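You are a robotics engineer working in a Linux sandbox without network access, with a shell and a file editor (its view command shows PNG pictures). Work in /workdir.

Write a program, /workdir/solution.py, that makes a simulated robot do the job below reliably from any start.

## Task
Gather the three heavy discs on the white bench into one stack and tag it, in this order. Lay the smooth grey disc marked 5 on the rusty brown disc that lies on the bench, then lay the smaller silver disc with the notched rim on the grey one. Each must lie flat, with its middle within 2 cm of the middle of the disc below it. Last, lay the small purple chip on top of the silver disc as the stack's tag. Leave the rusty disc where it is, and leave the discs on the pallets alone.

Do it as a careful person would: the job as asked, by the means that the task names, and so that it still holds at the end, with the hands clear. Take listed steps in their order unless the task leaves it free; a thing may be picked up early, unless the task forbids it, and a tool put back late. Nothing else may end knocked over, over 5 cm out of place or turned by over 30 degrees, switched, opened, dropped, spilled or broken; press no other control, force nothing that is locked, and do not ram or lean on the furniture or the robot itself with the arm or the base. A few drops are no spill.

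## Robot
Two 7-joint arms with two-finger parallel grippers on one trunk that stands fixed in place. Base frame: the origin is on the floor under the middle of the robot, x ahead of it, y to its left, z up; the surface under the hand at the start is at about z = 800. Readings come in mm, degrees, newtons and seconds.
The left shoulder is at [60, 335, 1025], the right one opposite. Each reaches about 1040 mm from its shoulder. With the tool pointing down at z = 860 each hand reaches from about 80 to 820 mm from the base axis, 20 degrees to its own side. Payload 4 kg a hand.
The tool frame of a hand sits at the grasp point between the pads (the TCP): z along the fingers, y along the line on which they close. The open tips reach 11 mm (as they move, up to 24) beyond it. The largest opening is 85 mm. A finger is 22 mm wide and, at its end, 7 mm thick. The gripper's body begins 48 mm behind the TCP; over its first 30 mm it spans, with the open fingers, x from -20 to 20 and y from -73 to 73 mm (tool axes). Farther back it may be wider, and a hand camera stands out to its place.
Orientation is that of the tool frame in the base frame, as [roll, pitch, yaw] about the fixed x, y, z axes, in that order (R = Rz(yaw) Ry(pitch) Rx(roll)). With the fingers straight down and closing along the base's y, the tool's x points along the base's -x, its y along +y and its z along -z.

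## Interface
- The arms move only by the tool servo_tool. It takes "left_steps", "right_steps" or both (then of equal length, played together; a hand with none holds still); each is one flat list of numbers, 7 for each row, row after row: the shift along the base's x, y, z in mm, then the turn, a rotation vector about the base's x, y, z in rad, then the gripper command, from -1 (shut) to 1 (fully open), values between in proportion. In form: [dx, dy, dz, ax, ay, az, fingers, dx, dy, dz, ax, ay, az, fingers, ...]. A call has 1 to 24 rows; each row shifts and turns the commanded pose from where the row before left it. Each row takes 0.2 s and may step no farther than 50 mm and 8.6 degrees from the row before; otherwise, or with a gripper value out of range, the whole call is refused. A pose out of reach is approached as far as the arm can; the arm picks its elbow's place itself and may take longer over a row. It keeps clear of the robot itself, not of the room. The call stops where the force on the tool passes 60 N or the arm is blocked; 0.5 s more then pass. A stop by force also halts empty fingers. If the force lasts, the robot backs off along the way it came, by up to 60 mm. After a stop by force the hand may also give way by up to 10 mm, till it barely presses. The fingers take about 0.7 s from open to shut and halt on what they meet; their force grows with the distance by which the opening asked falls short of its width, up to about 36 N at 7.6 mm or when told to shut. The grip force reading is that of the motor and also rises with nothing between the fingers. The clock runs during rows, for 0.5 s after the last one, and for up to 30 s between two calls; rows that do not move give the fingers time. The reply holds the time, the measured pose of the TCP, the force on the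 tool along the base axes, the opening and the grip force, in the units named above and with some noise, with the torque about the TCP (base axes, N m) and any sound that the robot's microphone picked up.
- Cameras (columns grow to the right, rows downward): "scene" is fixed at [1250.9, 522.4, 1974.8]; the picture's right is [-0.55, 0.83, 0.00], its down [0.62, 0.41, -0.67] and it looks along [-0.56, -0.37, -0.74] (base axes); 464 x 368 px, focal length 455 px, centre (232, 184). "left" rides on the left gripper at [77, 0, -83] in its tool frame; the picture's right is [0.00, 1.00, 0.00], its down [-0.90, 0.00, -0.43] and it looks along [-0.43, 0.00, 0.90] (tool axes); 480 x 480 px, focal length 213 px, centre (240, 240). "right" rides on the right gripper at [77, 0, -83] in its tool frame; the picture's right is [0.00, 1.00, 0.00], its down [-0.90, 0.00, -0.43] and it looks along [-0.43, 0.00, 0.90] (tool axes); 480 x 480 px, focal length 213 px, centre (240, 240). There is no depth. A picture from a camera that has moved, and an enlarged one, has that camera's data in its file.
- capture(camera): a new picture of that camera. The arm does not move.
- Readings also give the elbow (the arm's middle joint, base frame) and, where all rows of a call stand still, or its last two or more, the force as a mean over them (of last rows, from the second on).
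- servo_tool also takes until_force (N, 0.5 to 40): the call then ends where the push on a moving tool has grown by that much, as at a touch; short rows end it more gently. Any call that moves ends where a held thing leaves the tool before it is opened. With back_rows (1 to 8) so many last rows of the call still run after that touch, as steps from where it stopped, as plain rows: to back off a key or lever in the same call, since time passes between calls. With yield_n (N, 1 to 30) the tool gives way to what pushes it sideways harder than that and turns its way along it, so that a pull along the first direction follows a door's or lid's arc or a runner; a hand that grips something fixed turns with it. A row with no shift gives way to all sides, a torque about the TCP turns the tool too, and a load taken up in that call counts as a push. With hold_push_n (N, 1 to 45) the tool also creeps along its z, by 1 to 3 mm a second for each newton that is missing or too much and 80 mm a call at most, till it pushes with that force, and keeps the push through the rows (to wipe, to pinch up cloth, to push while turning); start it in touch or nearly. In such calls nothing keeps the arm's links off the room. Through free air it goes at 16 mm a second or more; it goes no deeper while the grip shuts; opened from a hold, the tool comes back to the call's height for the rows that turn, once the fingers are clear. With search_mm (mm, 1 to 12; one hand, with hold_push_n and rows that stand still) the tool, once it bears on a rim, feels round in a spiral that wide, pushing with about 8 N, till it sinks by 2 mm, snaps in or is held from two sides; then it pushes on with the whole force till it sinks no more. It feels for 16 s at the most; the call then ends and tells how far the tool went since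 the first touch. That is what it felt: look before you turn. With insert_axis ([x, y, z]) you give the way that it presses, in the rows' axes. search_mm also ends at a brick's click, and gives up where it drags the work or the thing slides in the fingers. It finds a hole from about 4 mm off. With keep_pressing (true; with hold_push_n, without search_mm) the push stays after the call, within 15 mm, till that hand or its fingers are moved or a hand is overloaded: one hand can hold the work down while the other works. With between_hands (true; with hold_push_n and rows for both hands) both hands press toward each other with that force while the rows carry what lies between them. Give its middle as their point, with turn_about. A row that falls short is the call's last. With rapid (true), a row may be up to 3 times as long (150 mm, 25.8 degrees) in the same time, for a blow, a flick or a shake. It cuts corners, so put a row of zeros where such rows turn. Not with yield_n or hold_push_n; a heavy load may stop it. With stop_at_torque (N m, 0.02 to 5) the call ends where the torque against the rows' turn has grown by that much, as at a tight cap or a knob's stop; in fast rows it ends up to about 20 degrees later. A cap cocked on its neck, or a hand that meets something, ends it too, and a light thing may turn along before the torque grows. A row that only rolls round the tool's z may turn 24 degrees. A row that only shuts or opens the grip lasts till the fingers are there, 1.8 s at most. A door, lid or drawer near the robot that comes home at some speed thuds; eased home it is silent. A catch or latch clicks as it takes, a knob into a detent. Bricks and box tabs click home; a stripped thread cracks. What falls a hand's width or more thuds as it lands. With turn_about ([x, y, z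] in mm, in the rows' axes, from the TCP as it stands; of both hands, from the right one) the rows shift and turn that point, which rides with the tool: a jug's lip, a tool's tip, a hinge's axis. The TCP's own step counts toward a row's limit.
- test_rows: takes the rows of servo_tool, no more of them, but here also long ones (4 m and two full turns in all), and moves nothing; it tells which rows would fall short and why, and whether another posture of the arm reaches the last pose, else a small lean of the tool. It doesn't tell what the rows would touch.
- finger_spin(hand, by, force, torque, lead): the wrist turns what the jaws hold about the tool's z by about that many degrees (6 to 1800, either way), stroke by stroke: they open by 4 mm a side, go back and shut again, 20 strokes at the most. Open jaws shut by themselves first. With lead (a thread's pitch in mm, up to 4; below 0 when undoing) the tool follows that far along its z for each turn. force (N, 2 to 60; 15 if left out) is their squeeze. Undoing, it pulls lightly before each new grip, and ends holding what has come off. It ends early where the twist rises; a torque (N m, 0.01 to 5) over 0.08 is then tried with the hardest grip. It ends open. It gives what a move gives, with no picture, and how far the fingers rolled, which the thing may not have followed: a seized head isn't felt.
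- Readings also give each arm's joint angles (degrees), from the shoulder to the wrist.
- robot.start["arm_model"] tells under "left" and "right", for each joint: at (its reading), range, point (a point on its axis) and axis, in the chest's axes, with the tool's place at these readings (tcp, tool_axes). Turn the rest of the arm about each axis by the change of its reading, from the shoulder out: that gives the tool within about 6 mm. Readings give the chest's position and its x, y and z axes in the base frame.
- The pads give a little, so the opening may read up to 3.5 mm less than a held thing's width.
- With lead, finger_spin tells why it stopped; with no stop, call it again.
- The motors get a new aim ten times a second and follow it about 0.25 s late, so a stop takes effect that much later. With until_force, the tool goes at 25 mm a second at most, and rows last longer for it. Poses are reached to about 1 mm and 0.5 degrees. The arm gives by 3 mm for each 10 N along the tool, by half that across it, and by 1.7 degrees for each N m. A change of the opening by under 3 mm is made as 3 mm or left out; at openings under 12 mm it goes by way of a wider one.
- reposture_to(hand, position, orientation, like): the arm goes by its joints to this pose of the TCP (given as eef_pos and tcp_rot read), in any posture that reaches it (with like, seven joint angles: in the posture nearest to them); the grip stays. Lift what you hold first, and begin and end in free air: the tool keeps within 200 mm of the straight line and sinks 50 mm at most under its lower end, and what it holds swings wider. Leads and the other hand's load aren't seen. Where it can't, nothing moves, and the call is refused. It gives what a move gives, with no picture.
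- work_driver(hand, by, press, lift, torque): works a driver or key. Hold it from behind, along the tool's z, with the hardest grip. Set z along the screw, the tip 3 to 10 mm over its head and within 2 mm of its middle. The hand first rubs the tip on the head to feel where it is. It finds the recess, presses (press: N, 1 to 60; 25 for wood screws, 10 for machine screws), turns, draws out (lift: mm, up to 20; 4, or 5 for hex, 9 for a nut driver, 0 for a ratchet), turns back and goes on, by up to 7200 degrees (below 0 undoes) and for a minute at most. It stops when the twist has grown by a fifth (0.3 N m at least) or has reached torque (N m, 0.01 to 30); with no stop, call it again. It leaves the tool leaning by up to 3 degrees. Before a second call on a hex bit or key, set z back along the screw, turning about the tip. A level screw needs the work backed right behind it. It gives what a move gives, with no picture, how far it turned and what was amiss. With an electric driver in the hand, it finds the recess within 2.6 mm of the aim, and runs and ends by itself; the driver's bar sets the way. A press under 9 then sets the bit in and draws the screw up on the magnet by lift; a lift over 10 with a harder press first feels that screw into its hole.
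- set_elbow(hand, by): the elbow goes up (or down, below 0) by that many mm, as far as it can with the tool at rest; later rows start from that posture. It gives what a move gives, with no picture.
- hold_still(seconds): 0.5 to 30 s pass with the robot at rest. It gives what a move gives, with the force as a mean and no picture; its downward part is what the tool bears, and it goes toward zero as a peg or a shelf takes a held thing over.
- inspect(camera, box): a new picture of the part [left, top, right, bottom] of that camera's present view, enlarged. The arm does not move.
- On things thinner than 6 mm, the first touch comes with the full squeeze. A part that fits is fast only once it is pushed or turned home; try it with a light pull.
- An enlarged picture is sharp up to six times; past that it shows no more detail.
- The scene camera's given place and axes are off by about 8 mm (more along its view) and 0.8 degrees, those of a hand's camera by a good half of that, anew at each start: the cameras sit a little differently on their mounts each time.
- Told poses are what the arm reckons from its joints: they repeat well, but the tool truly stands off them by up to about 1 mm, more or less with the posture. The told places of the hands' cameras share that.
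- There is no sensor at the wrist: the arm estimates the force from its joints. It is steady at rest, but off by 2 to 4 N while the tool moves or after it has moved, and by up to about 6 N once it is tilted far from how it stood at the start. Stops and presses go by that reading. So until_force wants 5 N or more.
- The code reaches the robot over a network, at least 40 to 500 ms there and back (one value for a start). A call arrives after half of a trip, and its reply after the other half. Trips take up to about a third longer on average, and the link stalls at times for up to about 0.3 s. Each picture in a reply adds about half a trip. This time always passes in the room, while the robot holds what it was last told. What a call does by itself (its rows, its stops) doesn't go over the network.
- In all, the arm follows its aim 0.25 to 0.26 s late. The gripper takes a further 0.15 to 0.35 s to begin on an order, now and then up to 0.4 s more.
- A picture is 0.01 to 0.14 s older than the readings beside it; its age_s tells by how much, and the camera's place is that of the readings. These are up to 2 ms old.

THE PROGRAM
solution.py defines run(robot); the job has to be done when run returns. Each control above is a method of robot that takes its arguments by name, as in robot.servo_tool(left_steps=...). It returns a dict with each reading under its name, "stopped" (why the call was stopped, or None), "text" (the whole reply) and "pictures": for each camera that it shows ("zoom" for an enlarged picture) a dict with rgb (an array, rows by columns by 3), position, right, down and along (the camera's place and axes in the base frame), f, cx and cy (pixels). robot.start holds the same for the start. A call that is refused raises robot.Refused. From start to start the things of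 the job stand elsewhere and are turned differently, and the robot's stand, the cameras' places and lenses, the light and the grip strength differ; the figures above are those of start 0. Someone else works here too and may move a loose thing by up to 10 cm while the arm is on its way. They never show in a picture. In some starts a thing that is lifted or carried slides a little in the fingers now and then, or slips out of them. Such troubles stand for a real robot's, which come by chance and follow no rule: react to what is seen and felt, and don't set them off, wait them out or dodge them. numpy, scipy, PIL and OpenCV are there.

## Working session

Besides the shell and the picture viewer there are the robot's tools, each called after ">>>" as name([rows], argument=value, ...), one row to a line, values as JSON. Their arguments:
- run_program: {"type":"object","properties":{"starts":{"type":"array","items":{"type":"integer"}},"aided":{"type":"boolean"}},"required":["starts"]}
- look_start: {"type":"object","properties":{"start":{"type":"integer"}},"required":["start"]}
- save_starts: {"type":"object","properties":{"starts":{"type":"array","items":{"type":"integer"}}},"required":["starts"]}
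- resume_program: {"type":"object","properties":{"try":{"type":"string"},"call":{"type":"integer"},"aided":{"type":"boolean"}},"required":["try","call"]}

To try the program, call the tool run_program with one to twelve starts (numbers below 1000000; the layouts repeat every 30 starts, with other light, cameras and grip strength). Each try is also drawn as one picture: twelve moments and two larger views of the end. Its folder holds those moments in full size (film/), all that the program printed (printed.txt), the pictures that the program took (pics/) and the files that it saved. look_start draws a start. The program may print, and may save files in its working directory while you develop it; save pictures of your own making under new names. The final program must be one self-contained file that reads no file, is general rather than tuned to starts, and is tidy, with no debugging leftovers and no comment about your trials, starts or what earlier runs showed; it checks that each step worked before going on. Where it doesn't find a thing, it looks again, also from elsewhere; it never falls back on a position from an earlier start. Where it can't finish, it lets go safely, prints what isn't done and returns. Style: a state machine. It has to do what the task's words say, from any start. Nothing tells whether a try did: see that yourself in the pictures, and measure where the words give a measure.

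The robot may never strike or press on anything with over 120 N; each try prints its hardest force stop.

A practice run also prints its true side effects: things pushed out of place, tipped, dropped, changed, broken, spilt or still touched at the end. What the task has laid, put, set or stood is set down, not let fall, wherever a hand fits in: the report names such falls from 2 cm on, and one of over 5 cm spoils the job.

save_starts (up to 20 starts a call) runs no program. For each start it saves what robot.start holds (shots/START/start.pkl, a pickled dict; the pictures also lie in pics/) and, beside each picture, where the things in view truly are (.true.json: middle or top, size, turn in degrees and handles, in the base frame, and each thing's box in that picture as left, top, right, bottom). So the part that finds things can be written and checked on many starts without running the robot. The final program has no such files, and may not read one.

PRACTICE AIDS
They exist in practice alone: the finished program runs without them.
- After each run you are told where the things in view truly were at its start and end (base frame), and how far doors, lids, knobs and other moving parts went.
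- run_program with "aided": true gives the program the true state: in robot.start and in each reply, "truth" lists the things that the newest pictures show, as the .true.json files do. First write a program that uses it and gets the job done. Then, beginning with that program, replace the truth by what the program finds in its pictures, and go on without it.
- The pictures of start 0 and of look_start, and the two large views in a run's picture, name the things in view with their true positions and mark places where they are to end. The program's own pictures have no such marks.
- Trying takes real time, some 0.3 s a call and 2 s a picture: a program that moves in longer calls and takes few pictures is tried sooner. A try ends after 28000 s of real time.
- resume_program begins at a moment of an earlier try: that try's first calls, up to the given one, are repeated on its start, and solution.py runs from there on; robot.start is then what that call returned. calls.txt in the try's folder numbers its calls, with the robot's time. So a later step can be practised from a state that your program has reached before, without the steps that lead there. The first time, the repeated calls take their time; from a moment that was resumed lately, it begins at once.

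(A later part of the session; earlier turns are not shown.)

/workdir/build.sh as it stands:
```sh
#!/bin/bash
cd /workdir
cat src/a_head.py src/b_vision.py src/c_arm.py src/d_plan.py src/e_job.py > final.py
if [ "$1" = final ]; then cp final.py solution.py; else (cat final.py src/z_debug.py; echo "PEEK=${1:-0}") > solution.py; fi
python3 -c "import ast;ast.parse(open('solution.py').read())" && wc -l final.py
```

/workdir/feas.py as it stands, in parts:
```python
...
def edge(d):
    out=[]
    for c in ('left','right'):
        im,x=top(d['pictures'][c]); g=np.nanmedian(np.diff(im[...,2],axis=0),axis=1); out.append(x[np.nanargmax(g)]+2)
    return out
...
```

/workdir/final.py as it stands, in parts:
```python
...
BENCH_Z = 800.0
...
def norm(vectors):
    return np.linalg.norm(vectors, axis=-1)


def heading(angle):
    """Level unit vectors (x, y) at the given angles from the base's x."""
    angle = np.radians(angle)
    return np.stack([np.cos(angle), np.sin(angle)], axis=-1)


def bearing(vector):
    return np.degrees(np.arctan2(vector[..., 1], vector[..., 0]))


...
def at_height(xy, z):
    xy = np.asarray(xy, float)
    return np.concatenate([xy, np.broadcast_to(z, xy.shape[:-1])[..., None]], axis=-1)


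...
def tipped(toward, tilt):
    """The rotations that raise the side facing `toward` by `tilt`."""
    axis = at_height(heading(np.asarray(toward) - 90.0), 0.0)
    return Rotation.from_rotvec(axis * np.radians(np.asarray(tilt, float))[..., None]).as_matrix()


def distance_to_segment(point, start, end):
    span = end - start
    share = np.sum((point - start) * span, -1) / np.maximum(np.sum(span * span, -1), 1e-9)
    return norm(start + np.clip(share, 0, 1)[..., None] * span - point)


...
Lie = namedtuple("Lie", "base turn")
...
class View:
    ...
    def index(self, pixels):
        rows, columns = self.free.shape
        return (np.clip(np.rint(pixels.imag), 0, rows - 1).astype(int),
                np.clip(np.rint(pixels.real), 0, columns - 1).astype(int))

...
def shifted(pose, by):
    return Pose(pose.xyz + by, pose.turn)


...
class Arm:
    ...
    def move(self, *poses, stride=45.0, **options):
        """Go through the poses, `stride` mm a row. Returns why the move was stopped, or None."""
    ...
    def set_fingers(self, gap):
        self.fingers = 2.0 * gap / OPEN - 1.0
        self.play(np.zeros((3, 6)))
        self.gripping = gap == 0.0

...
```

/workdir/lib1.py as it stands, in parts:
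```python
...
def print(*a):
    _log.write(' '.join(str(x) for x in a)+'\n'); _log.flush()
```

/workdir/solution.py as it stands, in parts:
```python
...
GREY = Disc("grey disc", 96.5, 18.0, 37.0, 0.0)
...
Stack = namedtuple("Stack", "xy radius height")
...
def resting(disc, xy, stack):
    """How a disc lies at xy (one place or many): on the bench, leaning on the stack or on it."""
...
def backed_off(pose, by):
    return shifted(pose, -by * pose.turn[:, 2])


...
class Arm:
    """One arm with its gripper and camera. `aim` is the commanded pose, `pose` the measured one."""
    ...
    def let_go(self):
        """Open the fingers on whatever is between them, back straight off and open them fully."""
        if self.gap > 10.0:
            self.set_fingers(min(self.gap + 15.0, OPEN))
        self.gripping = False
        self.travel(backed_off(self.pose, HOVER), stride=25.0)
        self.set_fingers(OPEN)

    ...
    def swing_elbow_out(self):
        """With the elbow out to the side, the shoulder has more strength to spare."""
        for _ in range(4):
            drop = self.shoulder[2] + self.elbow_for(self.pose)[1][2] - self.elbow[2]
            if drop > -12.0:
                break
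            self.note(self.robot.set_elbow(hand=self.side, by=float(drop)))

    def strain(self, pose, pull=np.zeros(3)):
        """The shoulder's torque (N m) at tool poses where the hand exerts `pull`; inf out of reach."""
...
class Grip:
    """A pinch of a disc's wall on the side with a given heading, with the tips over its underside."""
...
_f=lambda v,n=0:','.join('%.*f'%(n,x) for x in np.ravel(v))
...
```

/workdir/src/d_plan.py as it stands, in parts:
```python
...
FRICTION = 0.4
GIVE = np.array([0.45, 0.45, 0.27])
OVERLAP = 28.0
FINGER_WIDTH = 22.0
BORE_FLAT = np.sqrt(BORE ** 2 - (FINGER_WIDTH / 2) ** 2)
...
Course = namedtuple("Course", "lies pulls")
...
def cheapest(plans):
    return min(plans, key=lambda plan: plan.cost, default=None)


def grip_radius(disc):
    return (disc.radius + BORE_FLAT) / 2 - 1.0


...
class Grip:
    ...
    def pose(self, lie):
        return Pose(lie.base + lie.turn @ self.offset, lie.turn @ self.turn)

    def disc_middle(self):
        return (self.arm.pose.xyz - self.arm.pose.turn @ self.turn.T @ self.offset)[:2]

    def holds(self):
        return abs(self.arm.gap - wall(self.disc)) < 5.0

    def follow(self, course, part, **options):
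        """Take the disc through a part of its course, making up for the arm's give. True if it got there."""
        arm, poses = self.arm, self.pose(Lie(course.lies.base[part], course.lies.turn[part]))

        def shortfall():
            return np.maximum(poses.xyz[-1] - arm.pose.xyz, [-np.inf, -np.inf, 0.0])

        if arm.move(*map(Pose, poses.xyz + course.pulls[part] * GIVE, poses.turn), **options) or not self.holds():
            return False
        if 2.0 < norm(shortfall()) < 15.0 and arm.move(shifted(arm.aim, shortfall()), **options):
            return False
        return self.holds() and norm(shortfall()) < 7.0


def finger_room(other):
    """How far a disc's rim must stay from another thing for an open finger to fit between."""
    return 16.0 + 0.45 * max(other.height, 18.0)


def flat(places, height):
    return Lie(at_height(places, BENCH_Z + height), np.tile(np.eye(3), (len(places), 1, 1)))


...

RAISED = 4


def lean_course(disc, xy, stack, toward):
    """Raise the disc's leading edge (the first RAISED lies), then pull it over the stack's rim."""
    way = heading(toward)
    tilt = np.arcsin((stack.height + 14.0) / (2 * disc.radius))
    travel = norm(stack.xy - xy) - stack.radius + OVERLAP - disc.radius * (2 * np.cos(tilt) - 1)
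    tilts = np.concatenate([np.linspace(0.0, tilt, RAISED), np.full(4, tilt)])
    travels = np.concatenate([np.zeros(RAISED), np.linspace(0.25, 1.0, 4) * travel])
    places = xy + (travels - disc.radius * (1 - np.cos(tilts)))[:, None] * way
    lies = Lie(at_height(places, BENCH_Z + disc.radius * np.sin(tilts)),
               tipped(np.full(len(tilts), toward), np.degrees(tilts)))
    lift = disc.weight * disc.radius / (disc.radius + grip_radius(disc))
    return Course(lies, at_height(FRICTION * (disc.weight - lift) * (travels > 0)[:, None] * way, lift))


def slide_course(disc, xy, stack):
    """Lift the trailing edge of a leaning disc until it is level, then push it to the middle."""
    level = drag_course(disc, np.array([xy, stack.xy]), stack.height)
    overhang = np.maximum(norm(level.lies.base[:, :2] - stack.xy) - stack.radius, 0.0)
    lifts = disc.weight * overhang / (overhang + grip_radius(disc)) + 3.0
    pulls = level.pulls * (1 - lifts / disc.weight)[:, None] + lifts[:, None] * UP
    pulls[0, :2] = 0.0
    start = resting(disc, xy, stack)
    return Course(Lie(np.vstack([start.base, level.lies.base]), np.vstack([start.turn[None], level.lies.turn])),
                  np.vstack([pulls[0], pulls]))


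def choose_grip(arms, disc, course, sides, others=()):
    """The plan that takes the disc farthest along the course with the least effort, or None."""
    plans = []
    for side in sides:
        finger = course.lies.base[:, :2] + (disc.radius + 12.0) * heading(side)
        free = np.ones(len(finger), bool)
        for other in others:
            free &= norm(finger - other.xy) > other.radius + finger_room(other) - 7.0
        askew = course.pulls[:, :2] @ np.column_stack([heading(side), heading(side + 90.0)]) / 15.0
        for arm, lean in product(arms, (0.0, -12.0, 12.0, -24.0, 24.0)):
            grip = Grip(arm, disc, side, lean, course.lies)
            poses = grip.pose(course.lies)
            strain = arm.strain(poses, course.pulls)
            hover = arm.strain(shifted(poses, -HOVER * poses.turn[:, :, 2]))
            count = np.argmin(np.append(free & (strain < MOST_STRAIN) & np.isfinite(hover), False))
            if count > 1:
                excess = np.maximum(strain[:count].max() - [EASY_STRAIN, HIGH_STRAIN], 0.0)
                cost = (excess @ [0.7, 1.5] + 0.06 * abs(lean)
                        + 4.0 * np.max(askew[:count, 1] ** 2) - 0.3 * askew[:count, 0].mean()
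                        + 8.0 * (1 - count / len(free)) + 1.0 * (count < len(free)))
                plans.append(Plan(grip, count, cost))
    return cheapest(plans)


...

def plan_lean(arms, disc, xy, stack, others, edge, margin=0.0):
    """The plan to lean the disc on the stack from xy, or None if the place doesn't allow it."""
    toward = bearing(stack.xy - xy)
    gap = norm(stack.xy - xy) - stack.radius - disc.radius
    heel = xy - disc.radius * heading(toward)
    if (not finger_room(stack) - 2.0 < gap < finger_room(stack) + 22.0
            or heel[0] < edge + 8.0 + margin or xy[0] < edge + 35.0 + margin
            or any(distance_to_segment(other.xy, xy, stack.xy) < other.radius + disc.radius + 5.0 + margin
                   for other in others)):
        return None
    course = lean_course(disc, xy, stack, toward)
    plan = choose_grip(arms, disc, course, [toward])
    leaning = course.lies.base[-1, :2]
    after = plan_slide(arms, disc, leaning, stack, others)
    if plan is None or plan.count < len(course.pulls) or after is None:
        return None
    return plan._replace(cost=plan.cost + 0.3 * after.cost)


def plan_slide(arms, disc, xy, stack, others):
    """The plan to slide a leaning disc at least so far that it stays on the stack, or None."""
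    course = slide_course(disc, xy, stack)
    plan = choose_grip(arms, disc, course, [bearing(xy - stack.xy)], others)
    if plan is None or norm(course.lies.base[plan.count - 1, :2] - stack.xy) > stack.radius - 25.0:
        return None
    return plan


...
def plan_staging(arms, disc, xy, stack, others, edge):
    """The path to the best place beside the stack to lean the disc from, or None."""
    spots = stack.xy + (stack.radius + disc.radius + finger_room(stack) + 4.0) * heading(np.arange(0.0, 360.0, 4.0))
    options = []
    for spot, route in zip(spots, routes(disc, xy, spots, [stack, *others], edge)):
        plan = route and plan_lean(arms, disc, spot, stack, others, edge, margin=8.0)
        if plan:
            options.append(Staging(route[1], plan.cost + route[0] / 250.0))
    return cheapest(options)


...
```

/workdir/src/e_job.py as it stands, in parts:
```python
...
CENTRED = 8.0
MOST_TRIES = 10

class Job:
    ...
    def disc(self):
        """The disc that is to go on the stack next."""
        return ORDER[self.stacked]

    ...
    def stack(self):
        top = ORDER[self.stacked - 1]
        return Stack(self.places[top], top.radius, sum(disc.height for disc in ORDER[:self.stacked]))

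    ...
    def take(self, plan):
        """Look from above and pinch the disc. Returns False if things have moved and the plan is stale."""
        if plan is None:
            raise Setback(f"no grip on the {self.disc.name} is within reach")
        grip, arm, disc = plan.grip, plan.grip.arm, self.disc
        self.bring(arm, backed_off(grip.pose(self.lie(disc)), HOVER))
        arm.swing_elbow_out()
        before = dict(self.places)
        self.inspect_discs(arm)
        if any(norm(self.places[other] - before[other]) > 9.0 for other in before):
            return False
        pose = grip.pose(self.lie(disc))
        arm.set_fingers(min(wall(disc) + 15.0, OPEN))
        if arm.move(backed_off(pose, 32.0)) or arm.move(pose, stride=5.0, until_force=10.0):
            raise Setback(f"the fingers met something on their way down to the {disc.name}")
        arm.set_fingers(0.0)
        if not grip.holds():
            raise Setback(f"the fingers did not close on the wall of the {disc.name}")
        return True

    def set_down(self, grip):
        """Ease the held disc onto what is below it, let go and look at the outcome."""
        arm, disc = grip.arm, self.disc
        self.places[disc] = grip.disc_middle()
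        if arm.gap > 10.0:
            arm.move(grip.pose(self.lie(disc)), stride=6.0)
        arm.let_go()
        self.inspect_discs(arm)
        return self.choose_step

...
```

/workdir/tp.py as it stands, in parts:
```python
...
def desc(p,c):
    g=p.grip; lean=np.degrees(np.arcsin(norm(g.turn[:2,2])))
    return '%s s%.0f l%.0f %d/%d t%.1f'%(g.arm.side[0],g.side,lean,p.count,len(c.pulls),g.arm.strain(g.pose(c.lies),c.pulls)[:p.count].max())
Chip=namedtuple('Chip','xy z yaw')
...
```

```bash
cd /workdir && python3 - <<'E'
def sub(f,a,b,n=1):
    s=open(f).read(); assert s.count(a)>=1,(f,a); open(f,'w').write(s.replace(a,b) if n==0 else s.replace(a,b,n))
def between(f,a,b,new):
    s=open(f).read(); i=s.index(a); j=s.index(b,i); open(f,'w').write(s[:i]+new+s[j:])
P='src/d_plan.py'
between(P,'    def follow(','def finger_room','''    def follow(self, course, part, **options):
        """Take the disc through a part of its course. Returns whether it got there.

        The aims make up for the arm's give. Under load the hand tips a little less than the disc,
        so that the outer finger bears with its tip and not on the rim's top edge.
        """
        arm, poses = self.arm, self.pose(course.lies)
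        turned = np.degrees(norm(course.lies.turn[:, :, 2] - course.lies.turn[0, :, 2]))
        lag = tipped(np.full(len(turned), self.side), -np.minimum(LAG * course.pulls[:, 2], turned))
        aims = list(map(Pose, poses.xyz + course.pulls * GIVE, lag @ poses.turn))

        def shortfall():
            return np.maximum(poses.xyz[part][-1] - arm.pose.xyz, [-np.inf, -np.inf, 0.0])

        if arm.move(*aims[part], **options) or not self.holds():
            return False
        if 2.0 < norm(shortfall()) < 15.0 and arm.move(shifted(arm.aim, shortfall()), **options):
            return False
        return self.holds() and norm(shortfall()) < 7.0


''')
sub(P,'OVERLAP = 28.0\n','LAG = 0.12\nOVERLAP = 28.0\n')
between(P,'RAISED = 4','def slide_course','''RAISED = 4


def lean_course(disc, xy, stack, side):
    """Raise one side of the disc (the first RAISED lies), then pull it that way until it overlaps the stack."""
    way, reach = heading(side), stack.radius + disc.radius - OVERLAP
    ahead, aside = (stack.xy - xy) @ way, abs((stack.xy - xy) @ heading(side + 90.0))
    slant = np.arcsin(min(aside / reach, 0.95))
    overlap_arc = np.arccos((reach ** 2 + disc.radius ** 2 - stack.radius ** 2) / (2 * reach * disc.radius))
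    tilt = np.arcsin(min((stack.height + 10.0) / disc.radius / (1 + np.cos(slant + overlap_arc)), 0.6))
    travel = ahead - reach * np.cos(slant) + disc.radius * (1 - np.cos(tilt))
    tilts = np.concatenate([np.linspace(0.0, tilt, RAISED), np.full(4, tilt)])
    travels = np.concatenate([np.zeros(RAISED), np.linspace(0.25, 1.0, 4) * travel])
    places = xy + (travels - disc.radius * (1 - np.cos(tilts)))[:, None] * way
    lies = Lie(at_height(places, BENCH_Z + disc.radius * np.sin(tilts)),
               tipped(np.full(len(tilts), side), np.degrees(tilts)))
    lift = disc.weight * disc.radius / (disc.radius + grip_radius(disc))
    return Course(lies, at_height(FRICTION * (disc.weight - lift) * (travels > 0)[:, None] * way, lift))


''')
sub(P,"(0.0, -12.0, 12.0, -24.0, 24.0)","(0.0, -10.0, 10.0, -20.0, 20.0)")
sub(P,"+ 0.06 * abs(lean)\n","+ (0.06 + 0.01 * course.pulls[:, 2].max()) * abs(lean)\n")
between(P,'def plan_lean','def plan_slide','''def plan_lean(arms, disc, xy, stack, others, edge, margin=0.0):
    """The plan to lean the disc on the stack from xy, or None if the place doesn't allow it.

    A grip askew to the stack needs more tilt, but may be nearer to the shoulder.
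    """
    distance = norm(stack.xy - xy)
    if not -2.0 < distance - stack.radius - disc.radius - finger_room(stack) < 22.0 or xy[0] < edge + 35.0 + margin:
        return None
    plans = []
    for slant in (0.0, -25.0, 25.0, -45.0, 45.0, -60.0, 60.0):
        aside = (stack.radius + disc.radius - OVERLAP) * heading(slant)[1]
        side = bearing(stack.xy - xy) + np.degrees(np.arcsin(aside / distance))
        course = lean_course(disc, xy, stack, side)
        end, tilt = course.lies.base[-1, :2], np.degrees(np.arccos(course.lies.turn[-1, 2, 2]))
        heels = np.vstack([xy - disc.radius * heading(side),
                           end - disc.radius * heading(side - np.linspace(0.0, slant, 4))])
        if tilt > 22.0 or heels[:, 0].min() < edge + 8.0 + margin or any(
                distance_to_segment(other.xy, xy, end) < other.radius + disc.radius + 5.0 + margin for other in others):
            continue
        plan = choose_grip(arms, disc, course, [side], others)
        after = plan and plan.count == len(course.pulls) and plan_slide(arms, disc, end, stack, others)
        if after:
            plans.append(plan._replace(cost=plan.cost + 0.4 * after.cost + 0.02 * abs(slant)))
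    return cheapest(plans)


''')
sub(P,"heading(np.arange(0.0, 360.0, 4.0))","heading(np.arange(0.0, 360.0, 5.0))")
J='src/e_job.py'
sub(J,'''        self.places[disc] = grip.disc_middle()
        if arm.gap > 10.0:
''','''        arm.set_fingers(0.0)
        self.places[disc] = grip.disc_middle()
        if grip.holds():
''')
sub(J,"MOST_TRIES = 10","MOST_TRIES = 14")
sub('tp.py',"return '%s s%.0f l%.0f %d/%d t%.1f'%(g.arm.side[0],g.side,lean,","return '%s s%.0f l%.0f T%.0f %d/%d t%.1f'%(g.arm.side[0],g.side,lean,np.degrees(np.arcsin(norm(c.lies.turn[-1,:2,2]))),")
E
./build.sh 0; (python3 tp.py 0 1 2 3 4 5 6 7 8 9 10 11 12 13 14 > a.txt & python3 tp.py 15 16 17 18 19 20 21 22 23 24 25 26 27 28 29 > b.txt; wait); cat a.txt b.txt | sed 's/ l0 / /g; s/ T0 / /g; s#20/20 ##g; s#21/21 ##g; s#8/8 ##g; s/np.float64//'| grep -v 'chip.*40.0, [09],'
```

```text
1057 final.py
0 grey | DR r s150 t19.0 | LEAN r s78 T11 t29.4 | SL r s-127 t27.3
0 silv | DR r s105 t20.7 | LEAN r s75 T17 t28.8 | SL r s-105 t27.0
1 grey | DR l s105 t23.6 | LEAN l s-60 T17 t29.9 | SL l s180 t29.6
1 silv | DR r s270 17/20 t28.4 | DR l s90 t20.9 | LEAN l s-30 T17 t28.8 | SL l s150 t28.7
2 grey | DR r s165 t19.8 | LEAN r s98 T11 t29.5 | SL r s-107 t26.4
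2 silv | DR r s105 t20.6 | LEAN r s90 T17 t29.0 | SL r s-90 t27.5
3 grey | DR l s105 t25.0 | LEAN l s73 T11 t34.7 | SL l s-132 t32.7
3 silv | DR r s105 t23.2 | LEAN l s67 T20 t31.5 | SL l s-138 t28.8
4 grey | DR r s135 t20.4 | LEAN l s73 T11 t32.8 | SL l s-132 t31.2
4 silv | DR r s90 t22.0 | LEAN l s67 T20 t30.1 | SL l s-138 t27.6
5 grey | DR r s120 t21.2 | LEAN r s100 T17 t35.6 | SL l s-140 t33.8
5 silv | DR r s90 t23.2 | LEAN r s62 T20 t32.7 | SL l s-143 t30.4
6 grey | DR l s135 t18.4 | LEAN r s88 T11 t29.4 | SL r s-117 t27.4
6 silv | DR r s105 t20.3 | LEAN r s85 T17 t28.7 | SL r s-95 t26.9
7 grey | DR l s120 t23.7 | LEAN r s75 T9 t29.6 | SL r s-105 t25.8
7 silv | DR r s105 t20.0 | LEAN r s90 T17 t28.2 | SL r s-90 t26.8
8 grey | DR l s135 t22.3 | LEAN r s93 T11 t28.9 | SL r s-112 t26.3
8 silv | DR r s105 t20.6 | LEAN r s90 T17 t29.0 | SL r s-90 t27.5
9 grey | DR r s165 t23.5 | LEAN r s87 T14 t35.4 | SL l s-138 t34.1
9 silv | DR r s120 t23.4 | LEAN r s67 T20 t32.2 | SL l s-138 t31.7
10 grey | DR l s105 t23.2 | LEAN r s88 T11 t30.1 | SL r s-117 t27.6
10 silv | DR r s90 t20.3 | LEAN r s75 T17 t28.5 | SL r s-105 t27.2
11 grey | DR l s150 t22.4 | LEAN r s98 T11 t30.7 | SL r s-107 t27.6
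11 silv | DR r s105 t20.0 | LEAN r s80 T17 t28.5 | SL r s-100 t27.3
12 grey | DR r s120 t18.4 | LEAN r s97 T14 t30.9 | SL r s-128 t29.1
12 silv | DR r s105 t19.4 | LEAN r s60 T17 t28.9 | SL r s-120 t28.6
13 grey | DR l s120 t22.5 | LEAN r s103 T11 t33.3 | SL r s-102 t30.1
13 silv | DR r s105 t20.9 | LEAN r s97 T20 t29.5 | SL r s-108 t28.6
14 grey | DR l s90 t21.4 | LEAN r s83 T11 t29.0 | SL r s-122 t27.1
14 silv | DR r s90 t20.3 | LEAN r s80 T17 t28.4 | SL r s-100 t26.6
15 grey | DR l s150 t23.4 | LEAN r s98 T11 t31.9 | SL r s-107 t28.7
15 silv | DR r s105 t19.6 | LEAN r s75 T17 t29.1 | SL r s-105 t27.7
16 grey | DR r s135 t21.2 | LEAN l s65 l10 T17 t34.1 | SL l s-175 t31.5
16 silv | DR r s105 t23.4 | LEAN r s47 T20 t34.1 | SL l s-158 l10 t29.4
17 grey | DR l s120 t19.5 | LEAN l s70 T9 t32.3 | SL r s-110 t29.3
17 silv | DR r s105 t20.5 | LEAN r s70 T17 t29.5 | SL r s-110 t28.9
18 grey | DR r s150 t18.5 | LEAN r s105 T17 t30.2 | SL r s-135 t29.1
18 silv | DR r s105 t19.3 | LEAN r s60 T17 t28.8 | SL r s-120 t28.5
19 grey | DR l s150 t22.7 | LEAN l s58 T11 t28.9 | SL l s-147 t26.5
19 silv | DR r s90 t21.8 | LEAN l s45 T17 t28.4 | SL l s-135 t27.5
20 grey | DR l s165 t21.4 | LEAN l s80 T9 t28.4 | SL r s-100 t27.5
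20 silv | DR r s75 t22.1 | LEAN r s90 T17 t29.0 | SL r s-90 t27.2
21 grey | DR r s165 t22.8 | LEAN l s88 T11 t35.0 | SL l s-117 t34.1
21 silv | DR r s105 t22.5 | LEAN l s65 T17 t31.8 | SL l s-115 t32.4
22 grey | DR r s150 t17.7 | LEAN r s97 T14 t29.4 | SL r s-128 t28.0
22 silv | DR r s105 t19.3 | LEAN r s70 T17 t28.5 | SL r s-110 t27.4
23 grey | DR l s105 t25.7 | LEAN r s110 T17 t34.9 | SL r s-130 19/21 t31.8 | CEN l s45 t27.8
23 silv | DR r s90 t22.7 | LEAN r s72 T20 t31.7 | SL l s-133 t31.1
24 grey | DR r s165 t19.3 | LEAN r s83 T11 t29.8 | SL r s-122 t27.5
24 silv | DR r s105 t20.3 | LEAN r s75 T17 t28.8 | SL r s-105 t27.1
      chip ('left', 50.0, 0, (7.1)) 9.7s
25 grey | DR l s180 t24.6 | LEAN r s93 T11 t29.4 | SL r s-112 t26.8
25 silv | DR r s105 t19.9 | LEAN r s85 T17 t28.7 | SL r s-95 t27.0
26 grey | DR r s165 t19.8 | LEAN r s93 T11 t29.4 | SL r s-112 t26.9
26 silv | DR r s105 t20.0 | LEAN r s85 T17 t28.7 | SL r s-95 t26.9
27 grey | DR l s105 t21.2 | LEAN l s58 T11 t30.0 | SL l s-147 t27.6
27 silv | DR r s105 t20.6 | LEAN l s45 T17 t29.4 | SL l s-135 t28.6
28 grey | DR r s150 t23.8 | LEAN l s78 T11 t35.4 | SL l s-127 t33.9
28 silv | DR r s105 t22.3 | LEAN r s77 T20 t32.6 | SL l s-128 t31.3
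29 grey | DR l s150 t22.7 | LEAN r s98 T11 t28.6 | SL r s-107 t26.0
29 silv | DR r s75 t21.3 | LEAN r s90 T17 t28.0 | SL r s-90 t26.4
```

```bash
cd /workdir && cat > exp1.py <<'E'
def T(robot,name='steel disc'):
    r=robot.capture(camera='scene')
    for t in r['truth']:
        if t['name']==name: return t
def run(robot):
    left=Arm(robot,'left'); left.travel(left.rest); arm=Arm(robot,'right'); disc=GREY
    for want in (36,37,38,39,40.5):
        t=T(robot); xy=np.array(t['centre'][:2]); c=[]
        for side in np.arange(-60,60,1.):
          for lean in (0,5,-5):
            course=lean_course(disc,xy,Stack(xy+219*heading(side),94.5,18.),side); grip=Grip(arm,disc,side,lean,course.lies)
            s=arm.strain(grip.pose(course.lies),course.pulls)[:4].max(); c.append((abs(s-want)+.05*abs(lean),s,side,course,grip))
        _,s,side,course,grip=min(c,key=lambda x:x[0])
        pose=grip.pose(resting(disc,xy,None)); arm.travel(backed_off(pose,60)); arm.swing_elbow_out()
        arm.move(backed_off(pose,32)); arm.move(pose,stride=5.,until_force=10.); arm.set_fingers(0.)
        ok=grip.follow(course,slice(4),stride=6.); t=T(robot)
        print('side',side,'strain %.1f'%s,ok,'z %.1f of %.1f'%(arm.pose.xyz[2],grip.pose(course.lies).xyz[3,2]),'e',_f(arm.pose.xyz-arm.aim.xyz),'F',_f(arm.force),t['centre'],t['tilt'],_f(_last['r']['right_joint angles']))
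        arm.set_fingers(0.)
        if grip.holds(): arm.move(grip.pose(resting(disc,grip.disc_middle(),None)),stride=6.)
        arm.let_go()
E
./build.sh 0; cat exp1.py >> solution.py
```

```text
1057 final.py
```

>>> resume_program(try="015_start1", call=44, aided=true)

```text
start 1: the program ran to its end; ended at 185 s after 63 calls; force stops 0; side effects: none; picture: runs/019_start1/film.png
truly, at the start (base frame, mm): steel disc middle [623.0, -51.0, 809.0], turned -106.0 degrees; rusty disc middle [752.0, 203.0, 809.0], turned -80.0 degrees; turned disc middle [579.0, -395.0, 808.0], turned 78.0 degrees; plastic chip middle [677.0, 551.0, 801.0], turned -2.0 degrees
truly, at the end (base frame, mm): steel disc middle [555.0, 94.0, 809.0], turned -112.0 degrees; rusty disc middle [752.0, 203.0, 809.0], turned -80.0 degrees; turned disc middle [579.0, -395.0, 808.0], turned 78.0 degrees; plastic chip middle [677.0, 551.0, 801.0], turned -2.0 degrees; bore plug middle [580.0, 740.0, 857.0], turned -90.0 degrees
truly, parts that move: demagnetiser switch turns from 8 (shut) to -8 (open) degrees: 8 at the start, 8 to 8 on the way, 8 at the end
side -60.0 strain 39.8 False z 820.9 of 842.5 e -2,-6,-28 F 4,0,-19 [571.0, 93.0, 809.0] 0 15,74,-73,56,73,86,141
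side -60.0 strain 39.5 False z 821.8 of 842.5 e -2,-6,-27 F 4,-2,-20 [568.0, 92.0, 809.0] 0 14,73,-73,57,73,85,141
side -60.0 strain 39.3 False z 826.6 of 842.5 e -3,-5,-22 F 2,-4,-18 [564.0, 93.0, 813.0] 2 14,72,-72,58,72,85,140
side -60.0 strain 39.1 False z 827.6 of 842.5 e -2,-4,-21 F 3,-4,-19 [561.0, 93.0, 813.0] 2 15,72,-72,58,72,85,140
side -51.0 strain 40.5 False z 821.4 of 841.6 e -3,-4,-26 F 4,-3,-16 [555.0, 93.0, 809.0] 0 18,75,-72,49,70,90,-26
```

```bash
cd /workdir && ./build.sh 0
```

```text
1057 final.py
```

>>> run_program(starts=[1,21,23,35,39,46], aided=true)

```text
start 1: the program ran to its end; ended at 345 s after 175 calls; force stops 0; side effects: none; picture: runs/020_start1/film.png
truly, at the start (base frame, mm): steel disc middle [623.0, -51.0, 809.0], turned -106.0 degrees; rusty disc middle [752.0, 203.0, 809.0], turned -80.0 degrees; turned disc middle [579.0, -395.0, 808.0], turned 78.0 degrees; plastic chip middle [677.0, 551.0, 801.0], turned -2.0 degrees
truly, at the end (base frame, mm): steel disc middle [755.0, 207.0, 828.0], turned -104.0 degrees; rusty disc middle [752.0, 203.0, 809.0], turned -80.0 degrees; turned disc middle [759.0, 213.0, 845.0], turned 83.0 degrees; plastic chip middle [725.0, 244.0, 854.0], turned -36.0 degrees; lot card middle [530.0, -630.0, 800.0], its own corners [[489.0, -569.0, 800.0], [495.0, -695.0, 800.0], [571.0, -691.0, 800.0], [565.0, -565.0, 801.0]], 100% lying open; bore plug middle [580.0, 740.0, 857.0], turned -90.0 degrees; ink pad middle [650.0, -640.0, 808.0], turned 0.0 degrees; demagnetiser switch middle [760.0, -611.0, 839.0], turned to 8.0 degrees (shut 8.0, open -8.0); lot card middle [530.0, -790.0, 801.0], its own corners [[494.0, -725.0, 800.0], [490.0, -852.0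, 800.0], [566.0, -855.0, 800.0], [570.0, -728.0, 800.0]], 100% lying open
truly, parts that move: demagnetiser switch turns from 8 (shut) to -8 (open) degrees: 8 at the start, 8 to 8 on the way, 8 at the end; magnet knob turns from -55 (shut) to 55 (open) degrees: -55 at the start, -55 to -55 on the way, -55 at the end
Setback: the fingers did not close on the chip.
The discs are stacked and tagged.

start 21: the program ran to its end; ended at 338 s after 159 calls; force stops 0; side effects: none; picture: runs/020_start21/film.png
truly, at the start (base frame, mm): steel disc middle [703.0, -60.0, 809.0], turned 82.0 degrees; rusty disc middle [617.0, 188.0, 809.0], turned 175.0 degrees; turned disc middle [630.0, -410.0, 808.0], turned 49.0 degrees; plastic chip middle [522.0, 411.0, 801.0], turned -57.0 degrees
truly, at the end (base frame, mm): steel disc middle [623.0, 188.0, 828.0], turned 80.0 degrees; rusty disc middle [617.0, 188.0, 809.0], turned 175.0 degrees; turned disc middle [628.0, 187.0, 845.0], turned 47.0 degrees; plastic chip middle [624.0, 230.0, 854.0], turned -57.0 degrees; lot card middle [530.0, -630.0, 800.0], its own corners [[489.0, -569.0, 800.0], [495.0, -695.0, 800.0], [571.0, -692.0, 800.0], [565.0, -565.0, 801.0]], 100% lying open; ink pad middle [650.0, -640.0, 808.0], turned 0.0 degrees; demagnetiser switch middle [759.0, -611.0, 839.0], turned to 8.0 degrees (shut 8.0, open -8.0); lot card middle [530.0, -790.0, 801.0], its own corners [[494.0, -725.0, 800.0], [490.0, -852.0, 800.0], [566.0, -855.0, 800.0], [570.0, -728.0, 800.0]], 100% lying open
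truly, parts that move: demagnetiser switch turns from 8 (shut) to -8 (open) degrees: 8 at the start, 8 to 8 on the way, 8 at the end
Setback: the fingers did not close on the chip.
The discs are stacked and tagged.

start 23: the program ran to its end; ended at 363 s after 177 calls; force stops 0; side effects: none; picture: runs/020_start23/film.png
truly, at the start (base frame, mm): steel disc middle [598.0, -174.0, 809.0], turned -82.0 degrees; rusty disc middle [654.0, 140.0, 809.0], turned -154.0 degrees; turned disc middle [555.0, -491.0, 808.0], turned 176.0 degrees; plastic chip middle [714.0, 444.0, 801.0], turned -84.0 degrees
truly, at the end (base frame, mm): steel disc middle [656.0, 138.0, 828.0], turned -82.0 degrees; rusty disc middle [654.0, 140.0, 809.0], turned -154.0 degrees; turned disc middle [657.0, 137.0, 845.0], turned 174.0 degrees; plastic chip middle [654.0, 182.0, 854.0], turned -84.0 degrees; bore plug middle [580.0, 690.0, 857.0], turned -90.0 degrees; lot card middle [530.0, -680.0, 800.0], its own corners [[489.0, -619.0, 800.0], [495.0, -745.0, 800.0], [571.0, -741.0, 800.0], [565.0, -615.0, 801.0]], 100% lying open; ink pad middle [650.0, -690.0, 808.0], turned 0.0 degrees; oiling brush middle [570.0, 848.0, 909.0], turned -90.0 degrees
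truly, parts that move: demagnetiser switch turns from 8 (shut) to -8 (open) degrees: 8 at the start, 8 to 8 on the way, 8 at the end; magnet knob turns from -55 (shut) to 55 (open) degrees: -55 at the start, -55 to -55 on the way, -55 at the end
Setback: the fingers did not close on the chip.
The discs are stacked and tagged.

start 35: the program ran to its end; ended at 298 s after 147 calls; force stops 0; side effects: none; picture: runs/020_start35/film.png
truly, at the start (base frame, mm): steel disc middle [635.0, -167.0, 809.0], turned -111.0 degrees; rusty disc middle [687.0, 125.0, 809.0], turned -166.0 degrees; turned disc middle [552.0, -463.0, 808.0], turned -74.0 degrees; plastic chip middle [554.0, 352.0, 801.0], turned 7.0 degrees
truly, at the end (base frame, mm): steel disc middle [690.0, 125.0, 828.0], turned -113.0 degrees; rusty disc middle [687.0, 125.0, 809.0], turned -166.0 degrees; turned disc middle [693.0, 125.0, 845.0], turned -72.0 degrees; plastic chip middle [669.0, 164.0, 854.0], turned 6.0 degrees; lot card middle [530.0, -730.0, 800.0], its own corners [[489.0, -669.0, 800.0], [495.0, -795.0, 800.0], [571.0, -792.0, 800.0], [564.0, -665.0, 801.0]], 100% lying open
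The discs are stacked and tagged.

start 39: the program ran to its end; ended at 325 s after 144 calls; force stops 0; side effects: none; picture: runs/020_start39/film.png
truly, at the start (base frame, mm): steel disc middle [749.0, -136.0, 809.0], turned -157.0 degrees; rusty disc middle [680.0, 120.0, 809.0], turned -90.0 degrees; turned disc middle [729.0, -410.0, 808.0], turned 16.0 degrees; plastic chip middle [520.0, 375.0, 801.0], turned -70.0 degrees
truly, at the end (base frame, mm): steel disc middle [686.0, 123.0, 828.0], turned -159.0 degrees; rusty disc middle [681.0, 121.0, 809.0], turned -90.0 degrees; turned disc middle [689.0, 127.0, 845.0], turned 16.0 degrees; plastic chip middle [665.0, 164.0, 854.0], turned -69.0 degrees; bore plug middle [580.0, 690.0, 857.0], turned -90.0 degrees; lot card middle [530.0, -680.0, 800.0], its own corners [[489.0, -619.0, 800.0], [495.0, -745.0, 800.0], [571.0, -742.0, 800.0], [564.0, -615.0, 801.0]], 100% lying open; ink pad middle [650.0, -690.0, 808.0], turned 0.0 degrees; oiling brush middle [570.0, 848.0, 909.0], turned -90.0 degrees; brush pot middle [570.0, 820.0, 855.0], turned -90.0 degrees
truly, parts that move: demagnetiser switch turns from 8 (shut) to -8 (open) degrees: 8 at the start, 8 to 8 on the way, 8 at the end; magnet knob turns from -55 (shut) to 55 (open) degrees: -55 at the start, -55 to -55 on the way, -55 at the end
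The discs are stacked and tagged.

start 46: the program ran to its end; ended at 293 s after 144 calls; force stops 0; side effects: none; picture: runs/020_start46/film.png
truly, at the start (base frame, mm): steel disc middle [676.0, -183.0, 809.0], turned 96.0 degrees; rusty disc middle [741.0, 79.0, 809.0], turned 171.0 degrees; turned disc middle [712.0, -442.0, 808.0], turned 41.0 degrees; plastic chip middle [511.0, 275.0, 801.0], turned 68.0 degrees
truly, at the end (base frame, mm): steel disc middle [747.0, 76.0, 828.0], turned 96.0 degrees; rusty disc middle [742.0, 79.0, 809.0], turned 171.0 degrees; turned disc middle [751.0, 75.0, 845.0], turned 43.0 degrees; plastic chip middle [718.0, 103.0, 854.0], turned 99.0 degrees; lot card middle [530.0, -680.0, 800.0], its own corners [[489.0, -619.0, 800.0], [495.0, -745.0, 800.0], [571.0, -742.0, 800.0], [564.0, -615.0, 801.0]], 100% lying open; ink pad middle [650.0, -690.0, 808.0], turned 0.0 degrees
The discs are stacked and tagged.
```

```bash
cd /workdir && python3 sm.py 020
```

```text
020_start1 t 340 grip 21 err [(3.1, 'grey'), (3.1, 'silv')] score [(0.79, 'grey'), (0.79, 'silv')]
     surv stag1(l) stag1 lean(l) slid(l) stag2(r) stag2(l) stag2 lean(l) slid(l) pick !!'the fingers did not close on the chip') reco surv pick lay_ fini reco
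020_start21 t 332 grip 26 err [(2.6, 'grey'), (2.9, 'rust')] score [(0.72, 'rust'), (0.73, 'silv')]
     surv stag1(r) stag1 lean(l) slid(l) stag2(r) stag2 lean(l) slid(l) pick !!'the fingers did not close on the chip') reco surv pick lay_ fini reco
020_start23 t 358 grip 27 err [(2.1, 'silv'), (2.9, 'grey')] score [(0.74, 'grey'), (0.79, 'grey')]
     surv stag1(l) stag1 lean(r) slid(r) cent(l) stag2(r) stag2 lean(r) slid(l) pick !!'the fingers did not close on the chip') reco surv pick lay_ fini reco
020_start35 t 293 grip 41 err [(2.5, 'silv'), (3.2, 'silv')] score [(0.78, 'grey'), (0.78, 'silv')]
     surv stag1(r) stag1 lean(r) slid(l) stag2(r) stag2(r) stag2 lean(r) slid(l) pick lay_ fini reco
020_start39 t 319 grip 39 err [(2.2, 'silv'), (2.8, 'silv')] score [(0.79, 'silv'), (0.8, 'grey')]
     surv stag1(r) stag1 lean(r) slid(l) stag2(r) stag2 lean(r) slid(l) pick lay_ fini reco
020_start46 t 288 grip 21 err [(1.8, 'grey'), (1.9, 'silv')] score [(0.62, 'rust'), (0.71, 'silv')]
     surv stag1(r) stag1 lean(l10) slid(l) stag2(r) stag2 lean(r) slid(l10) pick lay_ fini reco
```

```bash
cd /workdir && for s in 1 21 23; do echo == $s; sed -n '/^PICK_CHIP/,/^LAY/p' runs/020_start$s/log.txt | grep 'look\|chip\|!!' | sed 's/ q .*| pla/ pla/' | cut -c1-150; done; sed -n '/^LEAN/,/^PICK/p' runs/020_start46/log.txt | sed 's/ q [-0-9,]*//; s/ T [-0-9.,]*//' | cut -c1-190
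```

```text
== 1
    look 26 left 670,560,905 pla 677,551,801 t0
      chip ('0.92', '678,553', 800.0, np.float64(177.0), ('1,2', -1))
  !! Setback('the fingers did not close on the chip')
    look 27 left 491,301,1150 pla 644,593,801 t0
    look 28 right 490,-300,1150 pla 644,593,801 t0
      chip ('0.77', '644,594', 800.0, np.float64(174.0), ('0,1', 0))
      chip None
      bench 470.0 chip 0.77 644,594
    look 29 left 645,594,906 pla 644,593,801 t0
      chip ('0.92', '645,594', 800.0, np.float64(174.0), ('1,1', 0))
== 21
    look 24 left 519,408,906 pla 522,411,801 t0
      chip ('0.91', '524,411', 800.0, np.float64(123.0), ('2,0', 0))
  !! Setback('the fingers did not close on the chip')
    look 25 left 489,299,1151 pla 601,365,801 t0
    look 26 right 490,-299,1151 pla 601,365,801 t0
      chip ('0.81', '603,366', 800.0, np.float64(123.0), ('2,1', 1))
      chip None
      bench 466.0 chip 0.81 603,366
    look 27 left 603,366,906 pla 601,365,801 t0
      chip ('0.91', '602,366', 800.0, np.float64(123.0), ('1,1', 1))
== 23
    look 26 left 713,440,906 pla 714,444,801 t0
      chip ('0.91', '713,443', 800.0, np.float64(96.0), ('-1,-1', 0))
  !! Setback('the fingers did not close on the chip')
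    look 27 left 490,300,1149 pla 648,508,801 t0
    look 28 right 491,-298,1150 pla 648,508,801 t0
      chip ('0.74', '645,506', 800.0, np.float64(96.0), ('-3,-2', 2))
      chip None
      bench 476.0 chip 0.74 645,506
    look 29 left 644,506,906 pla 648,508,801 t0
      chip ('0.90', '646,506', 800.0, np.float64(96.0), ('-2,-2', 2))
LEAN 1 t82 rust 742,78 grey 551,-31 silv 707,-440
    plan left side 61 lean 10 8 9.2
    look 14 left 564,30,912 | ste 552,-31,809 t0 | rus 741,79,809 t0 | tur 712,-442,808 t0 | pla 511,275,801 t0
      saw rust 0.62 741,78 err -0.0,-1.3,0.0
      saw grey 0.87 553,-31 err 1.3,-0.2,0.0
      l t96 p 576.1,25.0,850.5 e 0.0,0.1,0.0 er 0.1,-0.0,-0.1 F 0,-1,1 g 85.2/0 
      l t98 p 581.0,22.3,818.6 e 0.1,0.1,-0.4 er 0.1,0.0,0.4 F 0,-1,1 g 85.2/0 
      l t100 p 580.3,22.2,819.2 e -0.7,-0.1,0.6 er 0.0,0.2,-0.5 F -2,1,1 g 71.2/22 
      l t104 p 576.3,15.7,853.5 e -0.5,0.9,-7.0 er 0.4,0.0,0.2 F 1,1,-26 g 71.2/22 
      l t108 p 608.6,76.1,851.8 e -3.2,-2.3,-8.7 er -0.4,0.6,0.1 F -1,-3,-26 g 70.8/21 
      l t109 p 610.0,76.5,852.7 e -3.7,-1.9,-10.4 er -0.3,0.7,-0.1 F -2,-3,-26 g 70.8/22 
      l t111 p 610.0,76.6,852.8 e -3.7,-1.8,-10.3 er -0.3,0.7,-0.1 F -2,-3,-26 g 70.8/21 
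      l t113 p 610.1,81.2,841.7 e 0.5,1.5,7.8 er 0.1,-0.3,-0.3 F -1,3,-6 g 70.8/21 
      l t116 p 610.0,81.1,842.0 e 0.4,1.4,8.1 er 0.3,-0.3,-0.3 F 2,-1,2 g 85.2/0 
    look 15 left 586,86,934 | ste 584,29,820 t6 | rus 741,79,809 t0 | tur 712,-442,808 t0 | pla 511,275,801 t0
      saw rust 0.81 741,78 err 0.4,-0.8,0.0
      saw grey 0.86 586,29 err 1.2,-0.6,-0.6
SLIDE 1 t119 rust 741,78 grey 586,29 silv 707,-440
    plan left side -162 lean 0 21 3.6
    look 16 left 518,6,915 | ste 584,29,820 t6 | rus 741,79,809 t0 | tur 712,-442,808 t0 | pla 511,275,801 t0
      saw grey 0.77 585,28 err 0.5,-1.1,-0.6
      l t129 p 523.4,8.9,854.1 e 0.1,0.6,0.4 er 0.2,-0.0,0.0 F 1,-2,-0 g 85.2/0 
      l t131 p 526.4,9.3,821.0 e -0.2,-0.1,-0.9 er -0.1,0.1,-0.1 F 0,0,1 g 85.2/0 
      l t134 p 525.9,9.4,821.5 e -0.5,0.1,0.5 er 0.1,-0.2,0.4 F -3,1,0 g 71.2/22 
      l t136 p 526.0,10.8,830.7 e -2.1,0.9,-11.5 er 0.6,0.4,-0.2 F -2,-0,-19 g 70.8/21 
      l t137 p 526.7,10.2,833.7 e -3.6,1.2,-13.9 er 0.5,1.4,0.0 F -4,-0,-20 g 70.8/21 
      l t142 p 688.4,57.9,836.1 e -1.6,-3.9,-0.8 er -0.1,0.4,-1.2 F -4,-5,-1 g 70.8/21 
      l t143 p 687.9,58.4,836.2 e 2.2,-5.4,-0.7 er -0.4,-0.1,-1.3 F 7,-8,-1 g 70.8/21 
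      l t144 p 688.0,58.8,835.8 e 2.3,-5.0,-1.1 er -0.4,-0.2,-1.4 F 6,-8,-2 g 70.8/21 
      l t146 p 688.3,57.8,836.0 e -0.3,0.5,-0.1 er 0.2,-0.4,-0.9 F -5,0,0 g 70.8/21 
      l t148 p 688.4,57.6,836.0 e -0.2,0.3,-0.1 er 0.2,-0.4,-0.8 F 2,-2,1 g 85.2/0 
    look 17 left 689,56,930 | ste 746,76,828 t0 | rus 742,79,809 t0 | tur 712,-442,808 t0 | pla 511,275,801 t0
      saw grey 0.87 747,75 err 1.3,-0.8,-1.0
STAGE 2 t151 rust 741,78 grey 747,75 silv 707,-440
    plan right side 105 lean 0 20 -0.2
    look 18 right 692,-387,914 | ste 746,76,828 t0 | rus 742,79,809 t0 | tur 712,-442,808 t0 | pla 511,275,801 t0
      saw silv 0.81 710,-442 err -1.6,-0.3,0.0
      r t166 p 696.2,-388.6,851.6 e 0.1,0.2,-0.1 er -0.1,-0.1,0.1 F 2,1,1 g 76.0/0 
      r t169 p 696.1,-389.5,819.6 e 0.0,-0.7,-0.1 er -0.1,-0.1,0.1 F 2,1,3 g 76.0/0 
      r t171 p 695.7,-388.2,819.5 e -0.4,1.3,-0.1 er 0.1,0.1,-0.2 F 2,1,3 g 61.6/22 
      r t176 p 605.3,-145.9,819.2 e 64.3,-169.3,-0.5 er -0.9,-0.2,-0.5 F 7,-9,-0 g 61.2/21 
      r t180 p 545.7,16.7,819.1 e 4.7,-6.7,-0.6 er -0.8,-0.3,-0.3 F 5,-8,0 g 61.2/21 
      r t181 p 543.5,19.2,819.2 e 5.5,-6.3,-1.2 er -0.7,-0.3,-0.2 F 8,-6,0 g 61.2/22 
      r t183 p 543.1,19.5,819.2 e 5.1,-6.0,-1.2 er -0.7,-0.3,-0.1 F 7,-6,0 g 61.2/20 
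      r t184 p 543.0,19.5,819.3 e -0.1,0.3,-0.4 er -0.6,-0.1,0.0 F -1,0,0 g 61.2/21 
      r t186 p 544.9,17.7,819.2 e 1.8,-1.5,-0.5 er -0.0,-0.0,-0.1 F 1,-0,0 g 76.0/0 
    look 19 right 546,16,914 | ste 746,76,828 t0 | rus 742,79,809 t0 | tur 559,-34,808 t0 | pla 511,275,801 t0
      saw silv 0.85 557,-34 err -1.8,-0.5,0.0
STAGE 2 t189 rust 741,78 grey 747,75 silv 557,-34
LEAN 2 t189 rust 741,78 grey 747,75 silv 557,-34
    plan right side 47 lean 0 8 5.4
    look 20 right 594,7,914 | ste 746,76,828 t0 | rus 742,79,809 t0 | tur 559,-34,808 t0 | pla 511,275,801 t0
      saw silv 0.88 558,-34 err -0.7,-0.4,0.0
      r t198 p 596.1,6.6,851.5 e 0.3,0.2,-0.2 er -0.0,0.0,0.3 F 0,0,0 g 76.0/0 
      r t200 p 596.2,6.4,819.8 e 0.4,0.0,0.1 er -0.1,0.1,-0.2 F 0,1,2 g 76.0/0 
      r t202 p 596.1,6.7,819.9 e -0.1,0.3,0.1 er 0.1,0.1,-0.1 F 1,2,2 g 61.6/22 
      r t207 p 584.9,-6.5,869.0 e -0.3,-1.3,-3.5 er 0.2,0.1,-0.3 F 1,1,-19 g 61.2/21 
      r t211 p 635.1,48.3,869.7 e -0.6,-1.4,-2.8 er -0.2,0.2,0.3 F -0,-2,-16 g 61.2/21 
      r t212 p 635.1,48.3,869.7 e -0.6,-1.4,-2.8 er -0.2,0.2,0.3 F 0,-2,-16 g 61.2/22 
      r t215 p 635.5,52.6,857.2 e -0.0,0.4,4.7 er 0.1,0.2,0.3 F 4,2,-5 g 61.2/21 
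      r t218 p 635.0,52.9,857.4 e -0.5,0.7,4.9 er -0.0,0.2,0.4 F 2,0,1 g 76.0/0 
    look 21 right 614,43,950 | ste 746,76,828 t0 | rus 742,79,809 t0 | tur 603,13,830 t15 | pla 511,275,801 t0
      saw grey 0.86 746,75 err -0.2,-1.5,-1.0
      saw silv 0.71 605,14 err 0.3,-0.1,-0.7
SLIDE 2 t222 rust 741,78 grey 746,75 silv 605,14
    plan left side -157 lean 10 21 3.1
    look 22 left 522,-3,920 | ste 746,76,828 t0 | rus 742,79,809 t0 | tur 603,13,830 t15 | pla 511,275,801 t0
      saw grey 0.80 747,74 err 0.6,-1.7,-1.0
      saw silv 0.93 606,14 err 1.4,-0.3,-0.7
      l t235 p 541.5,-5.7,860.0 e 0.1,0.3,-0.8 er -0.0,-0.0,-0.3 F -0,0,0 g 76.3/0 
      l t238 p 550.4,-7.2,830.6 e -0.4,0.8,0.4 er -0.0,0.0,0.2 F 1,-1,0 g 76.3/0 
      l t240 p 549.6,-8.0,831.0 e -0.8,-0.8,0.4 er 0.1,0.0,-0.3 F -2,-3,-0 g 61.9/22 
      l t244 p 555.2,-5.8,857.4 e 0.7,0.6,-6.2 er 0.1,0.6,0.3 F -1,-1,-14 g 61.9/22 
      l t249 p 698.9,53.1,863.5 e 0.1,-3.0,3.6 er -0.4,0.1,-0.2 F -3,-6,-8 g 61.9/22 
      l t250 p 697.6,55.5,863.5 e 2.8,-1.9,3.6 er -0.4,-0.2,-0.5 F 2,-5,-6 g 61.9/21 
      l t252 p 697.6,55.5,863.5 e 2.8,-1.9,3.6 er -0.4,-0.2,-0.5 F 2,-5,-6 g 61.9/21 
      l t253 p 698.8,54.4,863.8 e 0.8,-0.5,4.7 er 0.2,-0.2,0.1 F -4,-1,-4 g 61.9/22 
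      l t255 p 699.0,54.5,864.0 e 1.0,-0.4,4.9 er 0.3,-0.2,0.1 F 0,-0,0 g 76.8/0 
    look 23 left 693,70,958 | ste 747,76,828 t0 | rus 742,79,809 t0 | tur 751,75,845 t0 | pla 511,275,801 t0
      saw silv 0.88 752,75 err 0.9,-0.1,-1.0
PICK_CHIP 3 t259 rust 741,78 grey 747,74 silv 752,75
```

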